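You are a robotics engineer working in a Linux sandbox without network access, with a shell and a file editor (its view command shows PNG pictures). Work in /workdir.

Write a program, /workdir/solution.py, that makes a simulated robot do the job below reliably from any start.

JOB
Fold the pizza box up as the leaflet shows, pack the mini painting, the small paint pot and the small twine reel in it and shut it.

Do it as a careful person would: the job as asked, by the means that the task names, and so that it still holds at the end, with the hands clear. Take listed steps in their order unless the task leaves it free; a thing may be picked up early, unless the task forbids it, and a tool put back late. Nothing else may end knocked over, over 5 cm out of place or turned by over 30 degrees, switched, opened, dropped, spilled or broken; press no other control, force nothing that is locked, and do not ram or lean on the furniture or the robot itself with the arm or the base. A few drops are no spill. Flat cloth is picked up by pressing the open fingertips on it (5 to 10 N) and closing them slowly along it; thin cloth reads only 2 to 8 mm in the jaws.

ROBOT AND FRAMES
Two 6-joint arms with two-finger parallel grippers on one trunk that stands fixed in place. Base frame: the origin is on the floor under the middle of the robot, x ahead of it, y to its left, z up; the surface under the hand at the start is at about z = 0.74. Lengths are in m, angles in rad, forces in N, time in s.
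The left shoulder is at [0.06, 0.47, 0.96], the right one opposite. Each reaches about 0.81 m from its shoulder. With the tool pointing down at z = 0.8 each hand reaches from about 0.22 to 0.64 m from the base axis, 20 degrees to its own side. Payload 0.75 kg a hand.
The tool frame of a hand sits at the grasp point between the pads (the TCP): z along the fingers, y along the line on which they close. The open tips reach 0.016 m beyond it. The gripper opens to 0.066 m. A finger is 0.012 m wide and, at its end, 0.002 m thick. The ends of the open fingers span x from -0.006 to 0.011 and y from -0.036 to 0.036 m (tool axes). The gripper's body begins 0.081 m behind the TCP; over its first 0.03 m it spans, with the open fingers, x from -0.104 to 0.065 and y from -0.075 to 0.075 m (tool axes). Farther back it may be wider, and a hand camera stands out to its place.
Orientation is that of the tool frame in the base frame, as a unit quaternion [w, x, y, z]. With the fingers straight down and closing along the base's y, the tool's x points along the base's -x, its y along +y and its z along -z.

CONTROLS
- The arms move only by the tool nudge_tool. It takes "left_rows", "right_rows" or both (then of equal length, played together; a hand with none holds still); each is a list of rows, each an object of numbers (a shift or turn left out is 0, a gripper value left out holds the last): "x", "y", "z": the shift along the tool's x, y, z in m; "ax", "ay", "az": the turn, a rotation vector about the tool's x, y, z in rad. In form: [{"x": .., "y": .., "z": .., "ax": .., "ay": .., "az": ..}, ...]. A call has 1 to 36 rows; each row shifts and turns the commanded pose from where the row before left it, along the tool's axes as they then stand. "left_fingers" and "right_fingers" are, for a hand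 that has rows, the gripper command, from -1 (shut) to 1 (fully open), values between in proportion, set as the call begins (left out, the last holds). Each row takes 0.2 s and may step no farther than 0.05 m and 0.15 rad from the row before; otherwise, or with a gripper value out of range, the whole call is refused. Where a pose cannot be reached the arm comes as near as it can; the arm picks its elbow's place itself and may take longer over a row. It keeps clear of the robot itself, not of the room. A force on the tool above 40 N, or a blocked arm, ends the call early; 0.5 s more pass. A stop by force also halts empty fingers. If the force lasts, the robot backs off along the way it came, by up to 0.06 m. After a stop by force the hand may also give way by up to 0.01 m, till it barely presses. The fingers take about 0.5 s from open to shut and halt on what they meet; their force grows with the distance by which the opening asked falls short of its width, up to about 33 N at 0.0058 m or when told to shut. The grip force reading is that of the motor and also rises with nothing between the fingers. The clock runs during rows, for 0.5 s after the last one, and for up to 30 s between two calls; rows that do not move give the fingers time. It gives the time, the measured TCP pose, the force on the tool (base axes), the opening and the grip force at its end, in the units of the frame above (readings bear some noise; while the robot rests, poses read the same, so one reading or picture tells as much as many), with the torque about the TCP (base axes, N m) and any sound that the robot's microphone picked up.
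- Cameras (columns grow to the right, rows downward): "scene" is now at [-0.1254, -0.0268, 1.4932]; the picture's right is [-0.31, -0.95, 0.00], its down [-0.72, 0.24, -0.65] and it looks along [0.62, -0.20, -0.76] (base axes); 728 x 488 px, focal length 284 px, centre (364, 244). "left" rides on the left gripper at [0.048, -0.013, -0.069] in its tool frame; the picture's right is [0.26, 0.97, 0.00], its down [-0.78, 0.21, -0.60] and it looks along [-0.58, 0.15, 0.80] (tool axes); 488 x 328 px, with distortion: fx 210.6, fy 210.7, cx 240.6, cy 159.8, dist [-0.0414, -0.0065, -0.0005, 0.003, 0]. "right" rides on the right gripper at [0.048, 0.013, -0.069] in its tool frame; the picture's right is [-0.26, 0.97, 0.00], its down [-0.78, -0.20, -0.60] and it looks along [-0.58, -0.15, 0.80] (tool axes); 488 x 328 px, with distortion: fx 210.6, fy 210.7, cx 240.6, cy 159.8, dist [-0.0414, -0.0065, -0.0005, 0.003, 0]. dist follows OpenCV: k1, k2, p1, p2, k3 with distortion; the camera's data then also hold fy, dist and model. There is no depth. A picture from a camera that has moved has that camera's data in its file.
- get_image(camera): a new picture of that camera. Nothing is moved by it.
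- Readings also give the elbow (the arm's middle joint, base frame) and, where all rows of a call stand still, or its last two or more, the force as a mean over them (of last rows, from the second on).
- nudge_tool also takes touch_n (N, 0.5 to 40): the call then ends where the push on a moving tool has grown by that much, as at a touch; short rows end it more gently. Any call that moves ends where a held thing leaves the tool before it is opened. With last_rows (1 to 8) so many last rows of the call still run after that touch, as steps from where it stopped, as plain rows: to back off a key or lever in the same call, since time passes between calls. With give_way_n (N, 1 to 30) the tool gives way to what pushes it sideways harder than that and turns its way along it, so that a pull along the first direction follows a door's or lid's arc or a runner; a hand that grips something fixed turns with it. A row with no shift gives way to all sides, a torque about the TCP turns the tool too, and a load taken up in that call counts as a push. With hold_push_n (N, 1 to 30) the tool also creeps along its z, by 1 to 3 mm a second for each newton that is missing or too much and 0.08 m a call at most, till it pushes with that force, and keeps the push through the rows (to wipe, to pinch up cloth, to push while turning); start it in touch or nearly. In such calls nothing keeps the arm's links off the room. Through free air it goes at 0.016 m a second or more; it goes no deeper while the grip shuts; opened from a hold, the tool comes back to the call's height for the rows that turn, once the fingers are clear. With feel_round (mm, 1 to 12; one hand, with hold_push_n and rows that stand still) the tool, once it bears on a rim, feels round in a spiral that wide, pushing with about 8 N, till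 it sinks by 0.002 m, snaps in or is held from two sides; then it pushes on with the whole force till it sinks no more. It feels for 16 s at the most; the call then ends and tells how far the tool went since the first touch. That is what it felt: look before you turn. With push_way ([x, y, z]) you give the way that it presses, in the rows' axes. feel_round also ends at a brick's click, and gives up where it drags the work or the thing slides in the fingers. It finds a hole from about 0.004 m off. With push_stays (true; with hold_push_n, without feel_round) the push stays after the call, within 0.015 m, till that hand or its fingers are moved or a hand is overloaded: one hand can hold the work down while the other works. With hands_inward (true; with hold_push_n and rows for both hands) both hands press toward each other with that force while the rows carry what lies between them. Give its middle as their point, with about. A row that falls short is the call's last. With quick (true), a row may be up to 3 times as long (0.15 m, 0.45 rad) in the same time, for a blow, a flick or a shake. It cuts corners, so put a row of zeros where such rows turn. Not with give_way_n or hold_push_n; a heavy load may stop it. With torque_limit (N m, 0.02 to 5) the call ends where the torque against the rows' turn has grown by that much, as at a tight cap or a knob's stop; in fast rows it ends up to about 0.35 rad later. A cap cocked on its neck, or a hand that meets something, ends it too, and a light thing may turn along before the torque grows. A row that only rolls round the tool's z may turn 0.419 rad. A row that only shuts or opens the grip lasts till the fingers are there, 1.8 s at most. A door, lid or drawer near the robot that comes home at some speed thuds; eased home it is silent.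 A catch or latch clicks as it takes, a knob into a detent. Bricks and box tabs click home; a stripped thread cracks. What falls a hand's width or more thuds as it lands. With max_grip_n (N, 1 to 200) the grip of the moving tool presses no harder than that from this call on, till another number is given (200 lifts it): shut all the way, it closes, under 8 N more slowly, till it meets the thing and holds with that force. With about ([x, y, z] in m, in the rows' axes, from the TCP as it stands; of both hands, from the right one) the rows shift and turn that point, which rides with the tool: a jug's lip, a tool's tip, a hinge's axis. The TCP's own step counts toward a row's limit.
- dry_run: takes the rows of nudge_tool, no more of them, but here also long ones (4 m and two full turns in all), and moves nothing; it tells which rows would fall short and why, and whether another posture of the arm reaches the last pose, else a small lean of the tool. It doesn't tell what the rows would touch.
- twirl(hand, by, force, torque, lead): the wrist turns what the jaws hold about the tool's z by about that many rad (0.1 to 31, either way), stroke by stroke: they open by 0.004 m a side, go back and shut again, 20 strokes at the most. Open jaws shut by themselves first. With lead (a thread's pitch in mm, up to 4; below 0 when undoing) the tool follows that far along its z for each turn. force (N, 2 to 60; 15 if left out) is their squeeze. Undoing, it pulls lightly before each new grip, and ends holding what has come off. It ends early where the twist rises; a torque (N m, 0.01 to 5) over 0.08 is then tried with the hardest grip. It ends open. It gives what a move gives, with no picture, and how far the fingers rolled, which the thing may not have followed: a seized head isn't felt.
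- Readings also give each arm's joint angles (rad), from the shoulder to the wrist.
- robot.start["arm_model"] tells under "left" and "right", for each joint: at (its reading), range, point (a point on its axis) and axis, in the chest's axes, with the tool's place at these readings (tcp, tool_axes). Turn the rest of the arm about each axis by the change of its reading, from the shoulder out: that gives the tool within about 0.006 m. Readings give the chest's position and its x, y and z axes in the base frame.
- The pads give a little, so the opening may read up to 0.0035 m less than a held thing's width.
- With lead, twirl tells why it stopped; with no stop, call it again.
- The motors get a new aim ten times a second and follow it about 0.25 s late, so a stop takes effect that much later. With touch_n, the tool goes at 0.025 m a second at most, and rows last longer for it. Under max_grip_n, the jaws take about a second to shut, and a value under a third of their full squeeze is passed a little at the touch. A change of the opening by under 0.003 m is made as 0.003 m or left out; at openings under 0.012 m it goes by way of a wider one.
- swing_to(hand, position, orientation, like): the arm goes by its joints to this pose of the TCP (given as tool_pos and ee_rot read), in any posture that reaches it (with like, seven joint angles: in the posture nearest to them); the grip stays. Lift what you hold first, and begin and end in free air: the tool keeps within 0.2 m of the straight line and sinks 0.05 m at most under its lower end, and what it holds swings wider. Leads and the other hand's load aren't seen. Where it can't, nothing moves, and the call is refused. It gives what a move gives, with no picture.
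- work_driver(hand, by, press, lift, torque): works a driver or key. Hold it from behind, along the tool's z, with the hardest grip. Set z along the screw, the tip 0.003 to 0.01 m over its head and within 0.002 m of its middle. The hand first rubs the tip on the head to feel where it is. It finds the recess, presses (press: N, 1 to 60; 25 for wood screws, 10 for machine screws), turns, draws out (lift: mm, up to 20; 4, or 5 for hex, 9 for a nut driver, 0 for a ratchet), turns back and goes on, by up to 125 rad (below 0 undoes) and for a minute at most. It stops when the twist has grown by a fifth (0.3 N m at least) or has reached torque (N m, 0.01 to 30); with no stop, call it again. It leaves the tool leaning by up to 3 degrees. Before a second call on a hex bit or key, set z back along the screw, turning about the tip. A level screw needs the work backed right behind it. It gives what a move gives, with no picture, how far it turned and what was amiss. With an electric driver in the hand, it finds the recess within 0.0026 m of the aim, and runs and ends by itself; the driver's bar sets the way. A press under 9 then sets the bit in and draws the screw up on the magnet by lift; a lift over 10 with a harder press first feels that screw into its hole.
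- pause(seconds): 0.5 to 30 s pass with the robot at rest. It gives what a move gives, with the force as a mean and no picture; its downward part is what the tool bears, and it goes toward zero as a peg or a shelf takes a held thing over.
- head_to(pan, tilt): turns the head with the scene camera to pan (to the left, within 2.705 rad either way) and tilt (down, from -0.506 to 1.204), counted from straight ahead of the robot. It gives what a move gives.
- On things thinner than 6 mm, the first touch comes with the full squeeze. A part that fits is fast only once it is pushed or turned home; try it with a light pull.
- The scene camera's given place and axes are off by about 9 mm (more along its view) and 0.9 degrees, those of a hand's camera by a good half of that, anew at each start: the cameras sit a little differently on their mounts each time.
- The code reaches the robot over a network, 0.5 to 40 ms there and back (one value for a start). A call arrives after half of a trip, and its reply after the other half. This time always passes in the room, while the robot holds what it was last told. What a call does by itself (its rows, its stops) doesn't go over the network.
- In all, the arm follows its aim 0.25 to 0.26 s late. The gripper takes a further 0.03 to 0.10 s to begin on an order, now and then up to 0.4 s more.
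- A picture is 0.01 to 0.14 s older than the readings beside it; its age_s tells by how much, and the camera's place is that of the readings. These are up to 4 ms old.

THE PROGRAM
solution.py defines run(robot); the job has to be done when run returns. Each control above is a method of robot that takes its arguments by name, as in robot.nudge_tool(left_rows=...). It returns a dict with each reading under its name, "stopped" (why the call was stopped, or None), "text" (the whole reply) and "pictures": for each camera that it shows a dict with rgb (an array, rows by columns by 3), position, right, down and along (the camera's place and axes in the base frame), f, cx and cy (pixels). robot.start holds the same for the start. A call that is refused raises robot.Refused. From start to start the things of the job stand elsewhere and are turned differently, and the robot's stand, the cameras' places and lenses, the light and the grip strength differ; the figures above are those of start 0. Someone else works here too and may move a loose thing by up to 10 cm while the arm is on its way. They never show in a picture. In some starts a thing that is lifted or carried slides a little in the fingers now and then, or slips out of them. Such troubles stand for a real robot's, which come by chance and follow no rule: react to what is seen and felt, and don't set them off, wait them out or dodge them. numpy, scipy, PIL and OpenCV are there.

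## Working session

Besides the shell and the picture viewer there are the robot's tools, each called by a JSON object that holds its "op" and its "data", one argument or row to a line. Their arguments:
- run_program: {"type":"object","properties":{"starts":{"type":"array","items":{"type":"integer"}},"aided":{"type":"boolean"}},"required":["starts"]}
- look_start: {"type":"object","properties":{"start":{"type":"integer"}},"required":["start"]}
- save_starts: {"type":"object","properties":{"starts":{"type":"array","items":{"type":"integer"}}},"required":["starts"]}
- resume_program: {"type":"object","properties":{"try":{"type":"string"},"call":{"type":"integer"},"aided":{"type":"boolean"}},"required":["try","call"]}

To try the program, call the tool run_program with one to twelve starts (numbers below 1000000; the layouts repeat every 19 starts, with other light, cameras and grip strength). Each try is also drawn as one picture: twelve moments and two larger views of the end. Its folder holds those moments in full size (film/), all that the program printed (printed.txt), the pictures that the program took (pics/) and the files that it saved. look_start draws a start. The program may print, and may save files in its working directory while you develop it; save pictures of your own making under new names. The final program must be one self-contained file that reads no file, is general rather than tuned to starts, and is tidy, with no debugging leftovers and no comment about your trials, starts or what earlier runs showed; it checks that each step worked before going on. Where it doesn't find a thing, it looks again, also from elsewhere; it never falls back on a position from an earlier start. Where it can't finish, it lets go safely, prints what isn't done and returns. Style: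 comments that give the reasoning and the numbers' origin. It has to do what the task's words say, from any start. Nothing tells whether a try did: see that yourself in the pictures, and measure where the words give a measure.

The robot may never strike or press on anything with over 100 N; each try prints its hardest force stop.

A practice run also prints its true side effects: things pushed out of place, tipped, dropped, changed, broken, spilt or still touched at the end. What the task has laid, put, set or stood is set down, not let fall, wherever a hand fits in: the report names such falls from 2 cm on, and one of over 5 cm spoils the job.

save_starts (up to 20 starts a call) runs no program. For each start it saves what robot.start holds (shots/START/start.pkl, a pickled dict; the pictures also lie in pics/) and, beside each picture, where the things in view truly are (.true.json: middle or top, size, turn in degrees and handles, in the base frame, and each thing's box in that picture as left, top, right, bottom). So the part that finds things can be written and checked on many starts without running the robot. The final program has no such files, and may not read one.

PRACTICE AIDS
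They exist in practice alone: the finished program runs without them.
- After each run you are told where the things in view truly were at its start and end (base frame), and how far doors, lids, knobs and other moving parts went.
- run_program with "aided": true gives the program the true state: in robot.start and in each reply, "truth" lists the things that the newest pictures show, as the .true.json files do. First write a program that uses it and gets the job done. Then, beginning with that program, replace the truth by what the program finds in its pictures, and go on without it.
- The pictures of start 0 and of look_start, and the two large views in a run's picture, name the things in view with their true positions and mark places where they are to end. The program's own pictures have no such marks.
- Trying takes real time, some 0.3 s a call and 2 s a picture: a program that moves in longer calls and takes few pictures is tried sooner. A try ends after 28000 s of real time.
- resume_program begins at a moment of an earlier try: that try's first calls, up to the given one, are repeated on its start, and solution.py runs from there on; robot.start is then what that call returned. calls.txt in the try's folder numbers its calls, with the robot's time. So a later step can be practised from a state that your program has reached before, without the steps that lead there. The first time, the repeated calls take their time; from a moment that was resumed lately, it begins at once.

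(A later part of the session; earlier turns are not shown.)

```bash
cd /workdir; cat src/f_fold.py
```

```text
# ---------------------------------------------------------------- folding

# The creases spring back: bent to an angle they come to rest at about 0.55 of it, less 5 degrees.
# So each has to be bent nearly double to stay upright.

FLAT = 4        # degrees below which a panel's edge is as good as on the table


class Pinch:
    """Folds a panel up with one hand: one fingertip pins the card inside the crease, the other takes the edge.

    The hand tilts about the inner fingertip. Lengths are in mm, angles in degrees."""

    # Where to take each panel: a point of its crease, the way to its edge, and its width.
    PANELS = {"far side": ((91.6, 0, 3), U, 48), "near side": ((-91.6, 0, 3), -U, 48),
              "far wing": ((87, -250, 3), U, 40), "near wing": ((-87, -250, 3), -U, 40),
              "flap": ((0, -327.4, 3), -V, 40.2)}

    def __init__(self, bench, name, side):
        self.bench, self.arm, self.name, self.side = bench, bench.right, name, side
        self.crease, self.out, self.length = self.PANELS[name]
        self.anchor = self.inside(18)
        self.tilt, self.eased = 0.0, 0.0

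    def inside(self, by):
        return self.crease - self.out * (by + 2)        # the fingertip is 2 mm thick

    def pose(self, tilt, width, force=(0, 0, 0), anchor=None):
        R = tool_axes(self.out * sind(tilt) - UP * cosd(tilt), -self.side * (self.out * cosd(tilt) + UP * sind(tilt)))
        return Pose(self.anchor if anchor is None else anchor, R, finger(self.side, (width + 4) * MM), force, width * MM)

    def extremes(self):
        near, far = self.inside(13), self.inside(self.length + 2)
        return [self.pose(0, 66, anchor=near), self.pose(-4, 66, anchor=near), self.pose(25, 50, anchor=near),
                self.pose(50, 50, anchor=near), self.pose(50, 15, anchor=near), self.pose(36, 20, anchor=far)]

    @property
    def width(self):
        return self.arm.width / MM

    def land(self, inside, tilt, width, force):
        self.anchor, self.tilt, self.eased = self.inside(inside), tilt, 0.0
        pose = self.pose(tilt, width)
        self.bench.follow(self.arm, [pose.at_height(70), pose.at_height(9)], pose.width, max_grip_n=200)
        self.bench.push(self.arm, [pose.but(force=-UP * f) for f in np.linspace(3, 0.7 * force, 3)], most=26)
        self.settle()

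    def settle(self):
        """Takes the spot that the inner fingertip has come to as its own."""
        self.anchor = self.bench.landed(self.arm, self.pose(self.tilt, self.width), 4).at

    def step(self, tilt, width, opening, grip, down, inward=0.0, rate=5.0, rows=1, most=31):
        """Tilts on, `rate` degrees a row, while the inner fingertip stays pressed on its spot.

        width is what the jaws are expected to come to, opening what they are told."""
        # A call ends at a force reading of 40 N, so press less while it is over 31.
        excess = self.arm.force - 31
        self.eased = max(0.0, self.eased + (excess if excess > 0 else excess / 2))
        force = -UP * max(8, down - self.eased) - self.out * inward
        rows = max(rows, int(abs(tilt - self.tilt) / rate) + 1)
        widths = np.linspace(self.width if abs(width - self.width) <= 5 else width, width, rows + 1)[1:]
        poses = [self.pose(t, w, force) for t, w in zip(np.linspace(self.tilt, tilt, rows + 1)[1:], widths)]
        self.tilt = tilt
        self.bench.push(self.arm, poses, None if opening is None else opening * MM, most, max_grip_n=grip)

    def catch(self, angle, inside, down):
        """Lands astride the panel and closes lightly on its edge."""
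        reach = self.length * cosd(angle)
        inside = min(inside, 63 - reach)
        width, tilt = inside + reach, -1.0
        self.land(inside, -3.6 if angle < FLAT else tilt, min(66, width + 4.5), down)
        if angle < FLAT:
            # Both fingertips bear now, one on the card and one on the table: ease the outer one
            # off the table, or it would stick there.
            inner, outer = (self.bench.where(self.arm, finger(s * self.side, self.arm.width)) for s in (1, -1))
            tilt = np.degrees((outer[2] - inner[2]) / self.width) + 0.45
            self.step(tilt, self.width, None, 200, down, rows=2)
        self.step(tilt, width, width - 8, 9, down, 2, rows=3)
        self.settle()

    def loosen(self, angle, inside, grip):
        """From flat the edge comes along only by friction on the pad's very tip.

        That takes a squeeze of some 20 N, which the inner finger holds only if it presses with all it may."""
        self.catch(angle, inside, 26)
        self.step(self.tilt + 0.3, self.width, None, 9, 33, 3, rows=2, most=42)
        self.step(self.tilt, self.width - 1, self.width - 8, grip, 33, 0.3 * grip, rows=2, most=42)
        for tilt, down in ((5, 33), (11, 33), (17, 30), (23, 27)):
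            self.step(tilt, self.width - 0.4, None, grip, down, 0.3 * grip, rate=2.0, most=42)

    def lift(self, angle):
        """With the edge some way up the pad a light squeeze will do; more would push the card through."""
        self.catch(angle, 18, 24)
        inside = np.clip(self.width - self.length * cosd(angle), 0, 20)
        for tilt in (16, 32, 48):
            drop = min(inside * sind(tilt) + self.length * sind(angle), self.length)
            width = inside * cosd(tilt) + np.sqrt(self.length ** 2 - drop ** 2) - 2
            self.step(tilt, width, width - 8, 9, 24, 3, rate=2.5)

    def close_on(self, angle, most_tilt, upto):
        """With the panel's edge well up the outer pad, closing the jaws bends it on."""
        inside = min(self.length + 2, 60 - self.length * cosd(angle))
        self.land(inside, 0, 66, 17)
        last = None
        angles = np.arange(angle + 8, upto + 0.1)
        for a in angles:
            tilt = np.clip(a - (78 if angle < 60 else 88), 0, most_tilt)
            # The opening at which the pad touches the edge, or its tip the panel's face.
            width = ((self.length * cosd(a) + inside) * cosd(tilt) + (self.length * sind(a) - 1.5) * sind(tilt)
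                     + 1.5 * sind(a - tilt))
            if a - tilt > 85:
                width = max(width, (inside * sind(a) + 1.5 * (1 + cosd(a))) / sind(a - tilt))
            if last is None or tilt - last[0] >= 16 or last[1] - width >= 8 or a == angles[-1]:
                last = (tilt, width)
                self.step(tilt, max(width, self.width - 9), max(0, width - 1), 12, 17, 2)

    def fold(self, angle, upto):
        self.close_on(angle, 50, upto)

    def flatten(self, angle, tilt):
        """With the inner finger beyond the panel's reach, the outer one lays it down; the less tilt, the flatter."""
        self.close_on(angle, 36, 150)
        for t in np.linspace(36, tilt, int((36 - tilt) / 11) + 2):
            self.step(t, 20, 20, 200, 24, 3)

    def leave(self):
        """Lets the panel spring back slowly, so that it does not fling the box, and lifts the hand."""
        tilt, width = self.tilt, self.width
        n = int((66 - width) / 8) + 1
        for k in range(n + 1):
            now = width + (66 - width) * k / n
            with contextlib.suppress(Stopped):
                self.step(tilt * (1 - k / n), now, now if k else None, 12, 12)
        self.bench.withdraw(self.arm, OPEN)


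def toward(angle):
    """The direction in the box's (v, z) plane at an angle from v."""
    return np.array([0, cosd(angle), sind(angle)])


def on_roll(front, rolled, out):
    """The point `out` mm from the roll on the inner wall's outside, the roll's two creases sharing `rolled`."""
    return (np.array([0, 96.4, 1.5]) + 48.2 * toward(front) + 6 * toward(front + rolled / 2)
            + out * toward(front + rolled) + 1.5 * toward(front + rolled - 90))


def on_lid(back, lid, out, off=0.0):
    """The point `out` mm from the lid's crease and `off` mm from the card's middle toward its outside."""
    return (np.array([0, -96.5, 1.5]) + 48 * toward(180 - back) + out * toward(180 - back - lid)
            + off * toward(270 - back - lid))


def pitched(axis):
    """A tool that closes in the box's (v, z) plane, its body lying toward(axis) from its tips."""
    return tool_axes(-toward(axis), toward(axis - 90))


DOUBLE_WALL = 0.013     # the jaws read 8 mm on the rolled front wall


class Folder(Bench):
    """The leaflet's steps. Each is tried, looked at, and tried again where it fell short."""

    def fold_up(self, name, least, upto=141):
        """Steps 2 and 6: a side wall, wing or flap, till it rests at `least` degrees or more."""
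        pinches = [Pinch(self, name, side) for side in (1, -1)]
        flattest = 24 if name.endswith("side") else 32
        holds = itertools.cycle(((18, 19), (18, 16), (12, 21), (18, 23), (12, 14)))
        for _ in range(24):
            if self.box[name] >= least:
                return
            pinch = pinches[self.prepare([[(self.right, p.extremes())] for p in pinches], -0.015 * pinches[0].out)]
            angle = self.box[name]
            with contextlib.suppress(Stopped):
                if angle < FLAT:
                    pinch.loosen(angle, *next(holds))
                elif angle < 21:
                    pinch.lift(angle)
                elif angle < 62:
                    pinch.fold(angle, upto)
                else:
                    pinch.flatten(angle, flattest)
            pinch.leave()
            ears = [name.split()[0] + end + " ear" for end in (" front", " back") if name.endswith("side")]
            # A side wall that is laid right down presses its ears against the bottom and bends them outward.
            self.look(self.right, [{name: a, **dict.fromkeys(ears, b)} for a in range(0, 118, 3)
                                   for b in ((0, -10, -20) if a > 65 and ears else (0,))])
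            if angle >= 62:
                flattest = max(5, flattest - 10)
            elif angle >= 21:
                upto = min(141, upto + 8)
        raise Stuck("the %s does not stay up" % name)

    def fold_ear(self, side, end):
        """Step 3: one finger sweeps the ear round, then the jaws squeeze it against the side wall.

        The left hand pins the front of the blank, or the box would just turn."""
        name, arm = "%s %s ear" % (side, end), self.right
        s, e = 1 if side == "far" else -1, 1 if end == "front" else -1
        lean = 20 * (e > 0)     # the front ears are at the end of the arm's reach

        def pose(inward, beyond, z, width, out=0, yaw=0.0, force=0):
            """The outer fingertip, counted from the ear's crease; it pushes square to the ear."""
            at = (s * (91.7 - inward), e * (92.9 + beyond + (46 - z) * 0.7 * np.tan(np.radians(lean))), z)
            closing = rot_z(np.radians(s * e * yaw * (lean + 4))) @ U * e
            return Pose(at, leaning(s * out, -e * lean, closing), finger(s * e, width * MM),
                        force * unit([-s * beyond, -e * inward, 0]), width * MM)

        # Pushed near its top, the ear tips the side wall over and digs its lower corner into the card.
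        # So the finger leans outward and turns with the ear, to touch it with its tip alone.
        behind = [pose(-50, 10, 14, 66), pose(-36, 30, 13, 66, 4, 0.5), pose(-14, 45, 12, 66, 10, 1)]
        sweep = [pose(-14, 45, 12, 40, 10, 1, 1), pose(10, 48, 12, 40, 10, 1, 4), pose(26, 38, 14, 40, 10, 0.7, 5),
                 pose(30, 22, 18, 40, 5, 0.2, 6), pose(24, 4, 20, 40, force=6)]
        # Nearly shut, the jaws come out past the ear's face, so that the inner finger gets behind it.
        round_it = [([pose(16, 4, 20, 26)], 0.017),
                    ([pose(14, 4, 20, 12), pose(12, 20, 20, 12), pose(0, 21, 20, 12)], 0.017),
                    ([pose(-32, 21, 20, 56)], 0.022), ([pose(-32, 0, 20, 56), pose(-28, -30, 20, 56)], 0.01)]
        pins = [Pose((0, 185, 3), leaning(-10, lean, (-0.35, 1, 0)), width=0.0) for lean in (28, 38)]
        extremes = [behind[0], behind[2], sweep[2], round_it[2][0][0], round_it[3][0][1]]
        for _ in range(5):
            pin = pins[self.prepare([[(self.left, [pin]), (arm, extremes)] for pin in pins])]
            with contextlib.suppress(Stopped):
                self.hold_down(self.left, pin, 21)
                self.follow(arm, behind, OPEN, 0.01)
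                self.push(arm, blended(sweep, 0.007) + sweep[-1:], 0.04)
                for poses, step in round_it:
                    self.follow(arm, poses, poses[0].width, step)
                self.grip(arm, 0.014 * (end == "front"), max_grip_n=10)
                self.grip(arm, 0.056, max_grip_n=200)
                self.follow(arm, [pose(-30, 22, 20, 56)])
            self.withdraw(arm, 0.056)
            self.withdraw(self.left)
            self.look(arm, [{name: a} for a in range(-45, 130, 4)])
            if self.box[name] > 72:
                return
        raise Stuck("the %s does not stay in" % name)

    def look_at_front(self):
        self.look(self.left, [{"front": front, "top": rolled * 0.55, "inner": rolled * 0.45}
                              for front in range(0, 96, 6) for rolled in (0, 10, 20, 32, 46, 62, 80, 100, 125, 175)
                              if rolled <= 2 * front + 10])

    def pin_floor(self):
        return Pose((0, -65, 3), leaning(0, -30, U), width=0.0)

    def raise_front(self):
        """Step 4, while the right hand pins the bottom: the left pries the edge up, then lifts from under it."""
        arm, tip = self.left, finger(1, OPEN)
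        steep, flat = leaning(-10, 15, V), leaning(-10, 30, V)
        pry = [Pose((0, v, 0.6), steep, tip, (0, along, down)) for v, along, down in
               ((206, 0, -6), (202, 0, -9), (198.3, -3, -9), (198.3, -7, -9), (198.3, -11, -8), (198.3, -11, -4),
                (198.3, -11, 0))]
        pry_up = [Pose(on_roll(a, 0.7 * a, 47.7) + 0.8 * UP, steep, tip, 2.5 * toward(a + 90) - 11 * toward(1.3 * a))
                  for a in (2, 6, 11, 17, 23)]
        under = [Pose((0, v, z), flat, tip) for v, z in ((212, 2), (203, 1), (192, 1.5))]
        lift = [Pose(on_roll(a, rolled, 40), flat, tip)
                for a, rolled in ((10, 15), (30, 22), (50, 24), (70, 24), (86, 24))]
        for _ in range(8):
            if self.box["front"] > 28:
                return
            self.prepare([[(self.right, [self.pin_floor()]), (arm, [pry[0], under[0], lift[-1]])]])
            gap = on_roll(self.box["front"], self.box["top"] + self.box["inner"], 47)[2]
            with contextlib.suppress(Stopped):
                self.hold_down(self.right, self.pin_floor(), 20)
                if gap < 7:
                    self.follow(arm, [pry[0].but((0, 208, 4))], OPEN)
                    self.push(arm, pry)
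                    self.push(arm, pry_up)
                    self.follow(arm, [pry[0].but((0, v, z)) for v, z in ((196, 35), (204, 25), (212, 10))], step=0.015)
                else:
                    self.follow(arm, [under[0].hover(), under[0].at_height(10)], OPEN)
                self.follow(arm, under, step=0.007)
                self.follow(arm, lift, step=0.008)
                self.follow(arm, lift[3:1:-1] + [under[0].but((0, v, z)) for v, z in ((170, 70), (185, 80), (185, 110))])
            self.withdraw(arm)
            self.withdraw(self.right)
            self.look_at_front()
        raise Stuck("the front wall does not come up")

    def roll_front(self):
        """Step 5: one finger leads the inner wall over and down, and the jaws close it on the front wall."""
        arm = self.left

        def leading(front, rolled, out, lean, width, off=0):
            return Pose(on_roll(front, rolled, out) + off * toward(front + rolled - 90), leaning(-5, lean, V),
                        finger(-1, width * MM), width=width * MM)

        def closing(v, z, lean, width, down):
            return Pose((0, v, z), leaning(-5, lean, V), finger(1, max(width, 9) * MM), (0, 0, -down), width * MM)

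        # The roll presses the ears down and so draws the side walls upright, but only while the front
        # wall does not bear on them: the outer finger lets that lean back by 5 degrees at first.
        # The inner finger stays on the inner wall's face till that is 60 degrees down, or its edge would
        # jam on the pad; then it takes the edge itself, for the tabs drag on the bottom.
        over = [closing(*step) for step in ((104, 43, 19, 50, 3), (104, 38, 16, 45, 5), (103.5, 36, 10, 41, 7),
                                            (103, 33, 5, 36, 8), (101.5, 27, 0, 32, 8), (100, 19, 0, 28, 8),
                                            (99.5, 12, 0, 28, 7))]
        for _ in range(7):
            front, rolled = self.box["front"], min(self.box["top"] + self.box["inner"], 115)
            if rolled < 45:
                start = leading(front, rolled + 5, 42, 40, 56, off=15)
                up = [leading(max(a, front), max(b, rolled), 42, lean, 56) for a, b, lean in
                      ((55, 22, 40), (72, 28, 35), (86, 35, 30), (86, 60, 22))]
            else:       # once it has been bent, the inner wall no longer drags the front wall up
                start = leading(front, rolled, 36, np.clip(195 - front - rolled, 15, 48), 60, off=15)
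                up = [leading(a, rolled, 36, np.clip(195 - a - rolled, 15, 48), 48) for a in np.linspace(front, 83, 4)]
            self.prepare([[(self.right, [self.pin_floor()]),
                           (arm, [start.at_height(start.at[2] + 30), start, over[0], over[4], closing(99, 5, 0, 9, 0)])]])
            with contextlib.suppress(Stopped):
                self.hold_down(self.right, self.pin_floor(), 20)
                self.follow(arm, [start], start.width)
                self.follow(arm, up, up[0].width, 0.008)
                for each in over[0 if rolled < 70 else 2:]:
                    self.push(arm, [each] * 2, each.width, max_grip_n=200)
                for gap in (27, 23, 23):
                    for each in (closing(99, 4.5, 0, gap, 8), closing(99, 5, 0, 19, 0), closing(99, 6, 0, 0, -1)):
                        self.push(arm, [each] * (2 if each.width else 4), each.width)
                    if not DOUBLE_WALL < arm.width < 0.024:
                        break
                if arm.width < DOUBLE_WALL:
                    self.click_home()
            self.let_go_of_front()
            if self.heard.count("click") >= 2:
                self.box = self.box.bent({"front": 90, "top": 81, "inner": 98, "far side": 89, "near side": 89,
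                                          "far front ear": 90, "near front ear": 90})
                return
            self.look_at_front()
        raise Stuck("the inner wall does not click home")

    def click_home(self):
        """The tabs go into their slots when the pads, squeezing the double wall, are pushed down along it."""
        arm = self.left
        for u, grip in ((0, 20), (0, 17), (0, 24), (25, 24), (-25, 24), (0, 30)):
            astride = Pose((u, 93.5, 24), leaning(-5, 0, V), width=0.016)
            self.follow(arm, [astride, astride], astride.width, 0.006)
            self.grip(arm, 0.0, max_grip_n=grip)
            self.grip(arm, 0.0)
            for force, rows in ((16, 3), (30, 3), (8, 2)):
                self.push(arm, [astride.but(astride.at - 12 * UP, -UP * force)] * rows, most=36)
            if self.heard.count("click") >= 2:
                return

    def let_go_of_front(self):
        if self.left.width < DOUBLE_WALL:
            self.withdraw(self.left, 0.03)
        else:       # the inner wall will spring back: make room for it
            with contextlib.suppress(Stopped):
                self.follow(self.left, [Pose((0, 76, max(20, self.where(self.left)[2])), leaning(-5, 0, V))], OPEN)
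            self.withdraw(self.left, OPEN)
        self.withdraw(self.right)

    def look_at_lid(self, arm):
        self.look(arm, [{"back": back, "lid": lid, "flap": 88 if back + lid > 165 else min(self.box["flap"], 60)}
                        for back in range(0, 93, 6) for lid in range(0, 97, 6) if lid <= back + 6])

    def raise_back(self):
        """Step 7, while the left hand pins the bottom: the right lifts the lid by its flap, then forks it over."""
        arm = self.right
        pin = Pose((0, 10, 3), leaning(0, 35, V), width=0.0)

        def by_flap(back, out=20):
            flap = 180 - back - self.box["flap"]
            return Pose(on_lid(back, 0, 183 + min(4, 0.15 * back)) + out * toward(flap),
                        pitched(flap + min(12, 0.3 * back)), width=0.04)

        def fork(back, lid, out, off, axis):
            return Pose(on_lid(back, lid, out, off), pitched(axis), finger(-1, OPEN))

        over = [fork(*step) for step in ((35, 3, 165, 2, 145), (55, 7, 162, 2, 135), (70, 10, 160, 2, 120),
                                         (85, 15, 160, 2, 100), (90, 33, 160, 2, 82))]
        back_again = [fork(*step) for step in ((85, 15, 160, 2, 100), (60, 12, 160, 2, 122), (38, 10, 165, 5, 138),
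                                               (38, 10, 225, 5, 138))]
        for _ in range(6):
            back, lid = self.box["back"], self.box["lid"]
            if back + lid > 35:
                return
            if back + lid < 9:
                self.prepare([[(self.left, [pin]), (arm, [by_flap(0, 70), by_flap(0), by_flap(58)])]])
                with contextlib.suppress(Stopped):
                    self.hold_down(self.left, pin, 15)
                    self.follow(arm, [by_flap(0, 70), by_flap(0)], 0.04)
                    self.grip(arm, 0.0, max_grip_n=20)
                    self.follow(arm, [by_flap(a) for a in np.r_[np.linspace(5, 58, 11), np.linspace(53, 18, 7)]], step=0.02)
                    self.grip(arm, 0.04, max_grip_n=200)
                    self.follow(arm, [by_flap(18, 75)], step=0.02)
            else:
                under = [fork(back, lid, *step) for step in
                         ((215, -90, 110), (225, -20, 125), (205, 15, 135), (168, 12, 140))]
                self.prepare([[(self.left, [pin]), (arm, under[:2] + over[::2])]])
                with contextlib.suppress(Stopped):
                    self.hold_down(self.left, pin, 15)
                    self.follow(arm, under, OPEN, 0.02)
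                    self.follow(arm, over + back_again)
            self.withdraw(arm, max(0.04, arm.width))
            self.withdraw(self.left)
            self.look_at_lid(None)
        raise Stuck("the back wall does not stay up")

    def shut_lid(self):
        """Step 8. The right hand lays the lid down with one finger while its other backs the back wall.

        The left first stops the box from sliding, then wipes the flap in behind the front wall.
        The lid has no catch: it holds because the flap springs against the inner wall."""
        right, left = self.right, self.left

        def lean(back, lid, out, off, axis, force=0):
            return Pose(on_lid(back, lid, out, off), pitched(axis), finger(1, 0.06), force * toward(90 - back - lid), 0.06)

        def press(force, *lids):
            return [lean(90, lid, 52, 2, 170 - 0.7 * lid, force) for lid in lids]

        def wipe(v, z, tilt, inward=0, down=0):
            """The fingertips' narrow sides; tilted by 11 degrees these stand upright."""
            return Pose((0, v, z), leaning(-3, tilt, -U), np.array([0.008, 0, 0.017]), (0, -inward, -down), 0.04)

        stop = Pose((0, 115, 40), leaning(-5, 55, V), width=0.0)
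        # The flap's edge passes the wall's top when the lid is at 77 degrees, and by then has to hang straight down.
        flap_in = [wipe(135, 74, 5), wipe(110, 74, 5, 2), wipe(95, 74, 10, 3), wipe(80, 74, 18, 4.5)]
        flap_down = [flap_in[-1], wipe(82, 59, 24, 6.5, 2)]
        for _ in range(3):
            back, lid = self.box["back"], self.box["lid"]
            behind = [lean(back, lid, *step) for step in ((235, 70, 150), (215, 45, 150), (130, 30, 155), (105, 15, 160))]
            over = [lean(*step) for step in ((55, 14, 90, 2, 162), (70, 20, 75, 2, 160), (85, 25, 62, 2, 150),
                                             (90, 35, 55, 2, 142), (90, 48, 52, 2, 136)) if step[0] + step[1] > back + lid]
            self.prepare([[(left, [stop, stop.but((0, 100, 32)), flap_in[1], flap_down[1]]),
                           (right, behind[::3] + over[::2] + press(0, 90))]])
            with contextlib.suppress(Stopped):
                self.follow(left, [stop.but((0, 112, 32)), stop.but((0, 100, 32))], 0.0, 0.008)
                self.follow(right, behind, 0.06, 0.02)
                self.follow(right, over)
                self.insist(right, press(4, 55, 61, 67, 71))
                self.follow(left, [stop.but((0, 150, 50)), stop.but((0, 170, 90))], step=0.02)
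                self.box = self.box.bent({"back": 90, "lid": 70})
                self.travel(left, left.reach(*wipe(150, 90, 10).tool(self.box.place)), 0.04)
                self.follow(left, flap_in[:1], step=0.02)
                self.insist(left, blended(flap_in, 0.006))
                self.insist(right, press(9, 73, 76))
                self.insist(left, blended(flap_down, 0.005))
                self.insist(right, press(8, 80, 83))
                self.follow(left, [wipe(110, 66, 20), wipe(120, 100, 15)])
                self.insist(right, press(9, 86, 90))
                self.follow(left, [wipe(55, 100, 15), wipe(55, 60, 15)])
                self.push(left, [wipe(55, 49, 15, 0, down) for down in (4, 8, 8)])
            self.withdraw(left)
            self.withdraw(right)
            for arm in (left, right):
                self.park(arm)
            self.look_at_lid(None)
            if self.box["back"] > 82 and self.box["lid"] > 84:
                return
        raise Stuck("the lid does not stay shut")
```

```bash
cd /workdir; cat src/g_pack.py; cat harness.py; cat lg.sh
```

```text
# ---------------------------------------------------------------- packing

class Thing:
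    """Something to pack. Seen from above it is a rectangle of `half` its length and width, or a disc of `radius`.

    looks(rgb) gives where its colour shows, and a measure that is higher on it than round it by 1 or
    more; with `sides` that goes for its side faces too. spot is its place in the box (mm)."""

    def __init__(self, name, height, spot, looks, sides=True, half=(0.0, 0.0), radius=0.0):
        self.name, self.height, self.spot, self.looks, self.sides = name, height, spot, looks, sides
        self.half, self.radius = np.array(half), radius
        self.across = 2 * (half[1] + radius)
        if radius:
            self.normals = circle(1.0)
            self.outline = self.normals * radius
        else:
            self.normals = np.repeat([[1, 0], [0, 1], [-1, 0], [0, -1]], 8, axis=0)
            along = np.tile(np.linspace(-0.8, 0.8, 8), 4)[:, None]
            self.outline = (self.normals + along * self.normals[:, ::-1]) * half
        self.place = None       # x, y and turn
        self.fallen = False

    def find(self, shot, camera, near, reach):
        """Slides its outline over a top view within `reach` m of `near`. Tells whether it was found."""
        cell, top = 0.002 if shot.name == "scene" else 0.001, TABLE + CARD + self.height
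        n, pad = int(reach / cell), int(0.1 / cell)
        steps = np.arange(-n - pad, n + pad + 1) * cell
        coloured, view = self.looks(level_view(shot.rgb, camera, near[0] + steps, near[1] + steps, top))
        foot = camera.on_level(camera.project(np.r_[near[:2], TABLE + CARD]), top)[0, :2] - near[:2]
        foot = np.clip(foot, -0.035, 0.035) * self.sides
        turns = np.radians([0] if self.radius else range(0, 180, 4))
        scores = np.zeros((len(turns), 2 * n + 1, 2 * n + 1), np.float32)
        for score, turn in zip(scores, rot_z(turns)[:, :2, :2]):
            for point, normal in zip(self.outline @ turn.T, self.normals @ turn.T):
                at = (point + foot * (normal @ foot > 0)) / cell + pad
                inner, outer = (view[i:, j:][:2 * n + 1, :2 * n + 1]
                                for i, j in np.round([at - 2 * normal, at + 2 * normal]).astype(int))
                score += np.nan_to_num(np.clip(inner - outer, -1, 1)) / len(self.outline)
        scores *= cv2.blur(coloured.astype(np.float32), (int(0.036 / cell),) * 2)[pad:-pad, pad:-pad] > 0.2
        if scores.max() < 0.45:
            return False
        # The best fit is a plateau some cells wide: take its middle.
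        best = np.argwhere(scores > scores.max() - 0.08)
        best = best[np.abs(best - np.unravel_index(scores.argmax(), scores.shape))[:, 1:].max(1) < 6]
        self.place = np.r_[near[:2] + (best[:, 1:].mean(0) - n) * cell, np.angle(np.exp(2j * turns[best[:, 0]]).sum()) / 2]
        return True

    def room_at(self, points):
        aside = np.linalg.norm(np.maximum(np.abs(local(points, self.place)) - self.half, 0), axis=-1) - self.radius
        return np.maximum(aside, points[..., 2] - TABLE - CARD - self.height)

    def lies_in(self, box):
        """Whether it is in the box with room for the wings at its sides and the flap at its front."""
        u, v = local(self.outline @ rot_z(self.place[2])[:2, :2].T + self.place[:2], box.place).T / MM
        return np.abs(u).max() < 76 and -86 < v.min() and v.max() < 72


def dark_blue(rgb):
    """Half of the painting is as grey as the tray, but less than half as light."""
    tint = tint_of(rgb)
    return tint < -0.16, np.clip(8 * (0.45 - rgb[..., 0]), 0, 1.3) * (tint < 0.03)


def white(rgb):
    """The pot's top is whiter than whatever it stands on, if only by a tenth on the table."""
    return (rgb[..., 2] > 0.8) & (tint_of(rgb) < CARD_TINT), 14 * np.maximum(rgb[..., 2], 0.55)


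def orange(rgb):
    redder = tint_of(rgb[..., [0, 2, 1]])       # than green: the reel 0.35, card 0.06
    return redder > 0.2, np.clip(8 * redder, 0, 2.4)


def things_to_pack():
    """The spots leave room for the fingers between the things, and for wings and flap round them."""
    return [Thing("mini painting", 0.017, (-30, -30), dark_blue, half=(0.035, 0.025)),
            Thing("small paint pot", 0.021, (37, -25), white, sides=False, radius=0.0225),
            Thing("small twine reel", 0.020, (0, 39), orange, radius=0.022)]


GRIP = TIP - [0, 0, 0.006]      # the point between the pads that is brought to a thing's middle
GRIP_HEIGHT = 14                # mm over the table: the fingertips then clear the tray's floor by 4 mm
LEANS = np.radians(np.arange(0, 41, 8))


def holding(turn, lean):
    """A tool whose fingers point down and `lean` toward `turn`, closing on a level line."""
    return rot_z(turn) @ rot_y(-lean) @ DOWN


class Job(Folder):
    """Adds the packing, by the left hand, to the folding."""

    def __init__(self, robot):
        super().__init__(robot)
        self.things = things_to_pack()

    def locate(self, thing):
        """Finds a thing with the scene camera, and failing that with the hand's from round where it was."""
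        near = self.room.tray if thing.place is None else thing.place
        for reach in (0.15, 0.4):
            if thing.find(*self.from_above(), near, reach):
                return
            for arm in self.arms.values():
                self.park(arm)
        arm = self.left
        for middle, step in itertools.product((near, self.box.place), np.r_[[[0, 0]], circle(0.07)[::8]]):
            at = np.r_[middle[:2] + step, TABLE + 0.15]
            R = holding(np.arctan2(*(at - arm.shoulder)[1::-1]), 0.5)
            q = arm.inverse(at, R)
            if arm.ease(q) > 0 and self.clearance(arm, [q])[0] > 0.02:
                self.travel(arm, q, OPEN)
                if self.find_from_hand(thing, at, 0.12):
                    return
        raise Stuck("the %s is not found" % thing.name)

    def find_from_hand(self, thing, near, reach):
        shot = self.shot("left")
        return thing.find(shot, self.left.camera(shot.joints + self.left.offsets), near, reach)

    def room_to_hold(self, thing, place, turns):
        """The room that the hand has when it holds a thing at a place, for each of the turns and LEANS."""
        arm, R = self.left, holding(turns[:, None], LEANS)
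        p = np.r_[place[:2], TABLE + GRIP_HEIGHT * MM] - R @ GRIP
        q = arm.inverse(p, R)
        hull = arm.hull(q, OPEN)
        uv, z = local(hull, self.box.place), hull[..., 2] - TABLE
        inside = np.abs(local(place, self.box.place)).max() < 0.09
        walls = np.maximum(0.088 - np.abs(uv).max(-1) if inside else np.abs(uv).max(-1) - 0.098, z - 0.052)
        lid = 0.8 * (uv[..., 1] + 0.1 + 0.7 * z)        # it rises behind the box at some 50 degrees
        rooms = [walls, lid, self.room.room_at(hull, tray=False)]
        rooms += [other.room_at(hull) for other in self.things if other is not thing]
        ease = np.minimum(arm.ease(q), arm.ease(arm.inverse(p + UP * (HOVER - GRIP_HEIGHT) * MM, R)))
        return np.minimum(np.min(rooms, axis=(0, -1)), ease * EASE_AS_LENGTH)

    def plan_holds(self, thing):
        """The hand's orientation for taking a thing and its Pose for setting it down.

        Where it can, the hand leans the same for both, so that the thing comes down level."""
        ways = np.radians(np.arange(0, 360, 15 if thing.radius else 180))
        spot = self.box.origin + self.box.R @ np.r_[thing.spot, 0] * MM
        take = self.room_to_hold(thing, thing.place, thing.place[2] + ways)
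        put = self.room_to_hold(thing, spot, self.box.place[2] + np.pi / 2 + ways)
        a, b = take.max(0)[:, None], put.max(0)[None]
        merit = np.minimum(np.minimum(a, b), 0.015) + 0.02 * (a + b) - 0.03 * np.abs(LEANS[:, None] - LEANS)
        i, j = np.unravel_index(merit.argmax(), merit.shape)
        return (holding(thing.place[2] + ways[take[:, i].argmax()], LEANS[i]),
                Pose((*thing.spot, GRIP_HEIGHT - 1), holding(np.pi / 2 + ways[put[:, j].argmax()], LEANS[j]), GRIP))

    def holds(self, thing):
        return abs(self.left.width - thing.across) < 0.007

    def take(self, thing, R):
        """Looks from just over the thing, since it may have been moved, and lifts it. Tells whether it has it."""
        arm = self.left

        def over(z, back=0.0):
            """Drawn `back` along the fingers, the hand has the thing in its camera's view."""
            return np.r_[thing.place[:2], TABLE + z * MM] - R @ (GRIP + [0, 0, back / -R[2, 2]]), R

        turn = thing.place[2]
        self.travel(arm, arm.reach(*over(HOVER)), OPEN)
        for z, back in ((GRIP_HEIGHT + 15, 0.05), (GRIP_HEIGHT + 10, 0.025)):
            self.move(arm, [over(z, back)] * 2)
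            if not self.find_from_hand(thing, thing.place, 0.025) or abs(wrap(2 * (thing.place[2] - turn))) > 0.5:
                return False
        self.move(arm, [over(GRIP_HEIGHT, 0.025)] + [over(GRIP_HEIGHT)] * 2, step=0.007)
        self.grip(arm, 0.0, max_grip_n=16)
        self.grip(arm, 0.0)
        if not self.holds(thing):
            return False
        self.carrying, thing.fallen = True, True    # till it has been set down
        self.move(arm, [over(HOVER)])
        return self.holds(thing)

    def set_down(self, thing, pose):
        arm = self.left
        self.approach(arm, pose, None)
        self.follow(arm, [pose.at_height(pose.at[2] + 8)], step=0.008)
        # It may have slid in the fingers: go on a little, with a light push.
        self.push(arm, [pose.but(force=-UP * 1.5)] + [pose.but(pose.at - 3 * UP, -UP * 3)] * 2)
        thing.fallen = not self.holds(thing)
        thing.place = np.r_[(self.box.origin + self.box.R @ pose.at * MM)[:2], 0]

    def let_go(self, thing):
        """Opens a little and lifts the hand; a thing that is still in the air is lowered first."""
        arm = self.left
        self.carrying = False
        if thing.fallen and self.holds(thing):
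            p, R = arm.pose()
            with contextlib.suppress(Stopped):
                self.move(arm, [(np.r_[p[:2], TABLE + GRIP_HEIGHT * MM + (R @ -GRIP)[2]], R)], step=0.005, touch_n=15)
        if thing.fallen:
            thing.place = np.r_[arm.pose()[0][:2], 0]
        width = min(OPEN, max(arm.width, thing.across) + 0.014)
        with contextlib.suppress(Stopped):
            self.grip(arm, width, max_grip_n=200)
        self.withdraw(arm, width)

    def pack(self):
        """Puts the things in, in the order named, till one look shows all of them in the box."""
        spots = [Pose((*thing.spot, GRIP_HEIGHT), holding(np.radians(-75), LEANS[2 + (thing.spot[1] < 0)]), GRIP)
                 for thing in self.things]
        for _ in range(16):
            self.park(self.left)
            self.look()
            for thing in self.things:
                self.locate(thing)
            left_over = [thing for thing in self.things if thing.fallen or not thing.lies_in(self.box)]
            if not left_over:
                return
            if self.make_room([[(self.left, spots)]]):
                continue
            thing = left_over[0]
            R, pose = self.plan_holds(thing)
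            try:
                with contextlib.suppress(Stopped):
                    if self.take(thing, R):
                        self.set_down(thing, pose)
            finally:
                self.let_go(thing)
        raise Stuck("the %s is not in the box" % left_over[0].name)

    def steps(self):
        """The leaflet's steps, with the packing before its last."""
        return [("finding the blank", self.survey),
                ("the far side wall", lambda: self.fold_up("far side", 80)),
                ("the near side wall", lambda: self.fold_up("near side", 79)),
                ("the near back ear", lambda: self.fold_ear("near", "back")),
                ("the far back ear", lambda: self.fold_ear("far", "back")),
                ("the far front ear", lambda: self.fold_ear("far", "front")),
                ("the near front ear", lambda: self.fold_ear("near", "front")),
                ("the front wall", self.raise_front),
                ("the inner wall", self.roll_front),
                # The wings have to stand upright to go in. The flap has to stay well short of that, to hold the lid.
                ("the far wing", lambda: self.fold_up("far wing", 85)),
                ("the near wing", lambda: self.fold_up("near wing", 85)),
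                ("the flap", lambda: self.fold_up("flap", 44, 125)),
                ("the back wall", self.raise_back),
                ("the packing", self.pack),
                ("shutting the lid", self.shut_lid)]

    def stand_clear(self):
        self.pinned = None
        for arm in self.arms.values():
            with contextlib.suppress(Stuck, Stopped, self.robot.Refused):
                if arm.pose()[0][2] < TABLE + HOVER * MM:
                    self.withdraw(arm, max(arm.width, 0.04))
                if self.room:
                    self.park(arm)


def run(robot):
    job = Job(robot)
    steps, failures = job.steps(), 0
    while steps and failures < 3:
        try:
            if failures and job.scene_error is not None:
                job.look()
            steps[0][1]()
            steps, failures = steps[1:], 0
        except (Stuck, Stopped, robot.Refused) as trouble:
            print("Trouble with %s: %s" % (steps[0][0], trouble))
            failures += 1
            job.stand_clear()
    job.stand_clear()
    print("Not done: " + ", ".join(name for name, _ in steps) if steps else "The box is folded, packed and shut.")
"""dev helpers: call counting, checkpoints, truth printing"""
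import signal, time, pickle, os, sys, numpy as np, cv2, traceback
import core
from core import *
np.set_printoptions(precision=1,suppress=True,linewidth=200)
def _late(*a): raise SystemExit('WATCHDOG')
signal.signal(signal.SIGALRM,_late); T0=time.time(); LIMIT=[2400]
def pet():
    if time.time()-T0>LIMIT[0]: _late()
    signal.alarm(240)
class Spy:
    def __init__(s,robot,n=0):
        pet(); s.r=robot; s.n=n; s.start=robot.start; s.Refused=robot.Refused
        s.truth={t['name']:t for t in robot.start.get('truth',[])}; s.fresh={}; s.pics=[]; s.raw={}; s.last=robot.start; s.npic=0
    def __getattr__(s,k):
        def f(**kw):
            s.n+=1; pet()
            r=getattr(s.r,k)(**kw)
            if k!='get_image': s.last=r
            else:
                s.npic+=1
                s.fresh={t['name']:t for t in r.get('truth',[])}; s.truth.update(s.fresh); s.raw[kw['camera']]=r['pictures'][kw['camera']]
            if r['stopped']: print('   [%d] STOPPED'%s.n,r['stopped'][:150],'@',caller())
            for l in r['text'].split('\n'):
                if any(w in l.lower() for w in ('sound','click','thud','hear','short','slip')): print('   [%d]'%s.n,l[:150],'@',caller())
            return r
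        return f
def caller():
    fs=[f for f in traceback.extract_stack() if f.filename.endswith('core.py') and f.name not in ('play','move','follow','push','grip')]
    return ' '.join('%s:%d'%(f.name,f.lineno) for f in fs[-3:])
def save(job,name):
    r=job.robot; job.robot=None
    pickle.dump((r.n,{k:[t.place for t in v] if k=='things' else v for k,v in job.__dict__.items() if k!='look'}),open(f'ck_{name}.pkl','wb')); job.robot=r
    print('CHECKPOINT',name,'call',r.n,'t=%.0f real %.0f cpu %.0f'%(r.last['time'],time.time()-T0,time.process_time()))
def load(robot,path,cls=None):
    n,d=pickle.load(open('/workdir/runs/'+path+'.pkl','rb'))
    j=(cls or Dev).__new__(cls or Dev); j.__dict__.update(pinned=None,carrying=False,things=things_to_pack()); pl=d.pop('things',None); j.__dict__.update(d); [setattr(t,'place',p) for t,p in zip(j.things,pl or [])]; j.robot=Spy(robot,n)
    return j
TN={'left side':'far side','right side':'near side','left front ear':'far front ear','right front ear':'near front ear','left back ear':'far back ear','right back ear':'near back ear','front wall':'front','wall top':'top','inner wall':'inner','back wall':'back','lid':'lid','left lid wing':'far wing','right lid wing':'near wing','lid flap':'flap'}
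SH={'far side':'fS','near side':'nS','far front ear':'fFE','near front ear':'nFE','far back ear':'fBE','near back ear':'nBE','front':'F','top':'T','inner':'I','back':'B','lid':'L','far wing':'fW','near wing':'nW','flap':'P'}
def true_angles(job):
    T=job.robot.truth
    return {v:T['pizza box '+k]['now'] for k,v in TN.items() if 'pizza box '+k in T}
def true_place(job):
    b=job.robot.truth.get('pizza box')
    return np.array([*b['centre'][:2],wrap(np.radians(b['yaw']+180))]) if b else None
def keep_pic(job,cam,tag):
    p=job.robot.raw[cam]; im=p['rgb'][...,::-1].copy()
    if cam=='scene':
        c=Camera.of(p).project(np.array([job.box.place[0],job.box.place[1]-0.05,0.79])); k=p['f']*0.4
        M=np.array([[k/244,0,c[0]-k],[0,k/244,c[1]-k*328/488]])
        im=cv2.warpAffine(im,M,(488,328),flags=cv2.INTER_CUBIC|cv2.WARP_INVERSE_MAP)
    else: im=im[::-1,::-1].copy()
    cv2.putText(im,'%d %s'%(job.robot.n,tag),(4,16),0,0.55,(0,0,255),2)
    job.robot.pics.append(im); P=job.robot.pics[-16:]; w=4 if len(P)>6 else 3
    P=P+[im*0]*(-len(P)%w)
    cv2.imwrite('sheet.png',np.vstack([np.hstack(P[i:i+w]) for i in range(0,len(P),w)]))
def snap(job,cam='scene',tag=''):
    job.robot.get_image(camera=cam); keep_pic(job,cam,tag)
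    print('[%d]'%job.robot.n,tag,' '.join('%s=%.0f'%(SH[k],v) for k,v in true_angles(job).items() if abs(v)>1),true_place(job)*[1000,1000,57.3] if true_place(job) is not None else '')
_track=core.track
JOB=[None]
def logged_track(box,above,camera,guesses,arm=None,near=None):
    j=JOB[0]; t=time.process_time(); out=_track(box,above,camera,guesses,arm,near); b,play,share=out
    if j is None: return out
    ta,tp=true_angles(j),true_place(j)
    worked={n for g in guesses for n in g}
    s=' '.join('%s=%.0f'%(SH[k],b[k])+('(%+.0f)'%(b[k]-ta[k]) if k in ta and abs(b[k]-ta[k])>2.5 else '')+('!!' if k in ta and abs(b[k]-ta[k])>8 else '') for k in SH if k in worked or abs(b[k]-box[k])>4 or abs(b[k]-ta.get(k,b[k]))>4)
    e=''
    if tp is not None:
        d=(b.place-tp)*[1000,1000,57.3]
        if getattr(j,'gauge',None) is None: j.gauge=d
        e='err %s'%(d-j.gauge)
    print('[%d] look %s %s | at %s %s play %.0f share %.2f %.1fs'%(j.robot.n,arm.name[0] if arm else '-',s,np.round(b.place*[1000,1000,57.3]),e,np.abs(play).max()*1e3,share,time.process_time()-t))
    import copy
    pickle.dump(dict(box=(box.place,box.angles),above=j.robot.raw['scene'],err=j.scene_error,guesses=guesses,arm=arm,near=(j.robot.raw[arm.name],near.joints,near.width) if arm else None,truth=(tp,ta),gauge=getattr(j,'gauge',None),out=(b.place,b.angles,play,share)),open('look_%04d.pkl'%j.robot.n,'wb'))
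    if guesses or share<0.6: keep_pic(j,arm.name if arm else 'scene',' '.join(SH[k] for k in worked))
    return out
core.track=logged_track
Base=getattr(core,'Job',Folder)
TRACE=[None]
class Dev(Base):
    def play(self,arm,*a,**k):
        try: return super().play(arm,*a,**k)
        finally:
            c=caller()
            if TRACE[0] and TRACE[0](arm,c): trace(self,arm,c.split()[-1])
    def swing(self,arm,p,R):
        if arm.lost: print('   resync',arm.name[0],np.round((arm.pose()[0]-arm.forward(arm.goal)[0])*1e3))
        return super().swing(arm,p,R)
    def look(self,*a,**k):
        JOB[0]=self; return super().look(*a,**k)
    def shift(self,handle,place):
        print('[%d] shift'%self.robot.n,'press' if handle.force.any() else 'clamp',handle.at,'from',np.round(self.box.place*[1000,1000,57.3]),'to',np.round(place*[1000,1000,57.3]))
        return super().shift(handle,place)
    def prepare(self,works,drift=np.zeros(3)):
        t=time.process_time(); k=super().prepare(works,drift); here=self.box.place[None]
        print('[%d] prepared %s: %d rooms'%(self.robot.n,sys._getframe(1).f_code.co_name,k),np.array([self.room_for(w,here)[0] for w in works])*1e3,'box %.1f'%(self.room_for_box(here,drift)[0]*1e3),'%.1fs'%(time.process_time()-t))
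        return k
def rep(j,a,tag=''):
    L=j.robot.last; t=[j.where(a,finger(s,a.width)) for s in (1,-1)]
    print(f'[{j.robot.n}]',tag,'tips',t[0],t[1],'w %.1f'%(a.width*1e3),'F',j.box.R.T@np.array(L[a.name+'_contact_force']),'grip',L[a.name+'_grip_force'])
STEPS=[('cal',lambda j:j.survey()),
 ('fs',lambda j:j.fold_up('far side',80)),('ns',lambda j:j.fold_up('near side',79)),
 ('e1',lambda j:j.fold_ear('near','back')),('e2',lambda j:j.fold_ear('far','back')),('e3',lambda j:j.fold_ear('far','front')),('e4',lambda j:j.fold_ear('near','front')),
 ('rf',lambda j:j.raise_front()),('roll',lambda j:j.roll_front()),
 ('fw',lambda j:j.fold_up('far wing',85)),('nw',lambda j:j.fold_up('near wing',85)),('flap',lambda j:j.fold_up('flap',44,125)),
 ('back',lambda j:j.raise_back()),('pack',lambda j:j.pack()),('lid',lambda j:j.shut_lid())]
def quiet():
    global OUT
    OUT=sys.stdout; sys.stdout=open('log.txt','w',buffering=1)
def go(robot,ck=None,last=None,steps=None):
    quiet()
    steps=steps or STEPS; names=[n for n,_ in steps]
    if robot.start['time']>1 and not ck: ck=find_ck(robot); print('from',ck)
    if ck: j=load(robot,ck); first=names.index(ck.split('ck_')[1])+1
    else: j=Dev(Spy(robot)); first=0
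    JOB[0]=j
    try:
        for n,f in steps[first:names.index(last)+1 if last else None]:
            f(j); save(j,n)
    except (Stuck,Stopped,robot.Refused) as e:
        print('FAILED in',n,repr(e),traceback.format_exc()[-500:] if not isinstance(e,Stuck) else '')
    if j.box is not None: snap(j,'scene','end')
    print(''.join(open('log.txt').readlines()[-2:]),file=OUT)
    return j
def angle_now(j,name,arm=None):
    for c in ([arm.name] if arm else [])+['scene']:
        j.robot.get_image(camera=c)
        k=[a for a,b in TN.items() if b==name][0]
        if 'pizza box '+k in j.robot.fresh: return j.robot.fresh['pizza box '+k]['now']
    return np.nan
def verbose_pinch(name):
    st=Pinch.step
    def step(p,tilt,width,opening,grip,down,*a,**k):
        try: st(p,tilt,width,opening,grip,down,*a,**k)
        finally:
            j=p.bench; L=j.robot.last; t=[j.where(p.arm,finger(s*p.side,p.arm.width)) for s in (1,-1)]
            an=angle_now(j,name or p.name,p.arm); b=j.robot.fresh.get('pizza box')
            print('  [%d] t%.1f op %s g%d in %s out %s w %.1f F %s sq %.0f | %.0f'%(j.robot.n,tilt,opening and round(opening),grip,t[0],t[1],p.width,np.round(j.box.R.T@np.array(L['right_contact_force'])),p.arm.squeeze,an),b['centre'][:2] if b else '')
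    Pinch.step=step

def trace(j,a,tag):
    L=j.robot.last; t=[j.where(a,finger(s,a.width)) for s in (1,-1)]; n=j.robot.n
    gp,gR=a.forward(a.goal); miss=(a.pose()[0]-gp)@j.box.R/MM
    old=true_angles(j)
    for c in CAMS:
        c=a.name if c=='hand' else c
        j.robot.get_image(camera=c); keep_pic(j,c,tag)
    tp=true_place(j); d=np.r_[(tp[:2]-j.box.place[:2])@j.box.R[:2,:2]*1e3,np.degrees(tp[2]-j.box.place[2])]+(j.gauge*0 if getattr(j,'gauge',None) is not None else 0)
    print(f'  [{n}]',tag,a.name[0],np.round(t[0]),np.round(t[1]),'miss',np.round(miss),'w%.0f'%(a.width*1e3),'F',np.round(j.box.R.T@np.array(L[a.name+'_contact_force'])),'g%.0f'%L[a.name+'_grip_force'],'|',' '.join('%s=%.1f'%(SH[k],v) for k,v in true_angles(j).items() if abs(v-old.get(k,0))>0.7),'box',np.round(d),'z%.0f'%((j.robot.truth['pizza box']['centre'][2]-0.741)*1e3))
CAMS=['scene']
def find_ck(robot):
    import glob,re
    for f in sorted(glob.glob('/workdir/runs/*/log.txt'),reverse=True):
        for m in re.finditer(r'CHECKPOINT (\w+) call (\d+) t=(\d+)',open(f).read()):
            if abs(int(m[3])-robot.start['time'])<0.6:
                p=f.split('/')[-2]+'/ck_'+m[1]
                a=pickle.load(open('/workdir/runs/'+p+'.pkl','rb'))[1]['arms']['right']
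                if np.abs(a.forward(a.joints)[0]-robot.start['right_tool_pos']).max()<0.003: return p
    raise SystemExit('no checkpoint')

def limited(n,f):
    def g(j):
        k=[0]; look=j.look
        def l(arm=None,guesses=()):
            look(arm,guesses); k[0]+=bool(guesses)
            if k[0]>=n: raise Stuck('enough')
        j.look=l
        try: f(j)
        finally: del j.look
    return g
def on(arm,*names,cam='scene'):
    CAMS[:]=[cam]
    TRACE[0]=lambda a,c: arm in(a.name,'both') and any(n in c for n in names) and not any(n in c for n in('prepare','approach','travel','leave','withdraw','hold_down'))
S=dict(STEPS)

_find=Thing.find
def logged_find(t,shot,camera,near,reach):
    ok=_find(t,shot,camera,near,reach); j=JOB[0]
    if j is None: return ok
    T=j.robot.fresh.get(t.name); e=''
    if ok and T: e='err %s'%(np.round((t.place[:2]-T['centre'][:2])*1e3))+(' turn %.0f'%np.degrees(wrap(2*(t.place[2]-np.radians(T['yaw']+90)))/2) if not t.radius else '')+(' tilt %s'%T['tilt'] if T.get('tilt') else '')
    if not ok or shot.name!='scene' or (T and np.abs(t.place[:2]-T['centre'][:2]).max()>0.006): print('[%d] find'%j.robot.n,t.name.split()[-1],shot.name,np.round(t.place*[1e3,1e3,57.3]) if ok else 'NONE %s'%(T and T['centre']),e)
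    if shot.name!='scene' or not ok:
        keep_pic(j,shot.name,t.name.split()[-1]); pickle.dump((j.robot.raw[shot.name],camera,near,reach,t.name,T),open('find_%04d.pkl'%j.robot.n,'wb'))
    return ok
Thing.find=logged_find
_plan=Job.plan_holds
def logged_plan(j,t):
    R,pose=_plan(j,t); f=lambda R:'turn %.0f lean %.0f'%(np.degrees(np.arctan2(-R[0,1],R[1,1])),np.degrees(np.arccos(-R[2,2])))
    print('[%d] plan'%j.robot.n,t.name,'take',f(R),'put',f(pose.R)); return R,pose
Job.plan_holds=logged_plan
_let=Job.let_go
def logged_let(j,t):
    print('[%d] let go'%j.robot.n,t.name,'fallen',t.fallen,'w %.1f'%(j.left.width*1e3),'at',j.where(j.left,GRIP),'F',j.robot.last['left_contact_force']); _let(j,t)
Job.let_go=logged_let
#!/bin/bash
# brief log
grep -v "^\[[0-9]*\] look [rl-]  |" runs/$1/log.txt | grep -v "prepared fold_up" | sed -e 's/stopped in row/row/; s/the force on the tool passed its limit at/F/; s/(the readings.*@/@/; s/; the commanded pose.*@/@/; s/ play [0-9]*//; s/ [0-9.]*s$//; s/err \[[^]]*\]//; s/  */ /g' | cut -c1-${2:-150}
```

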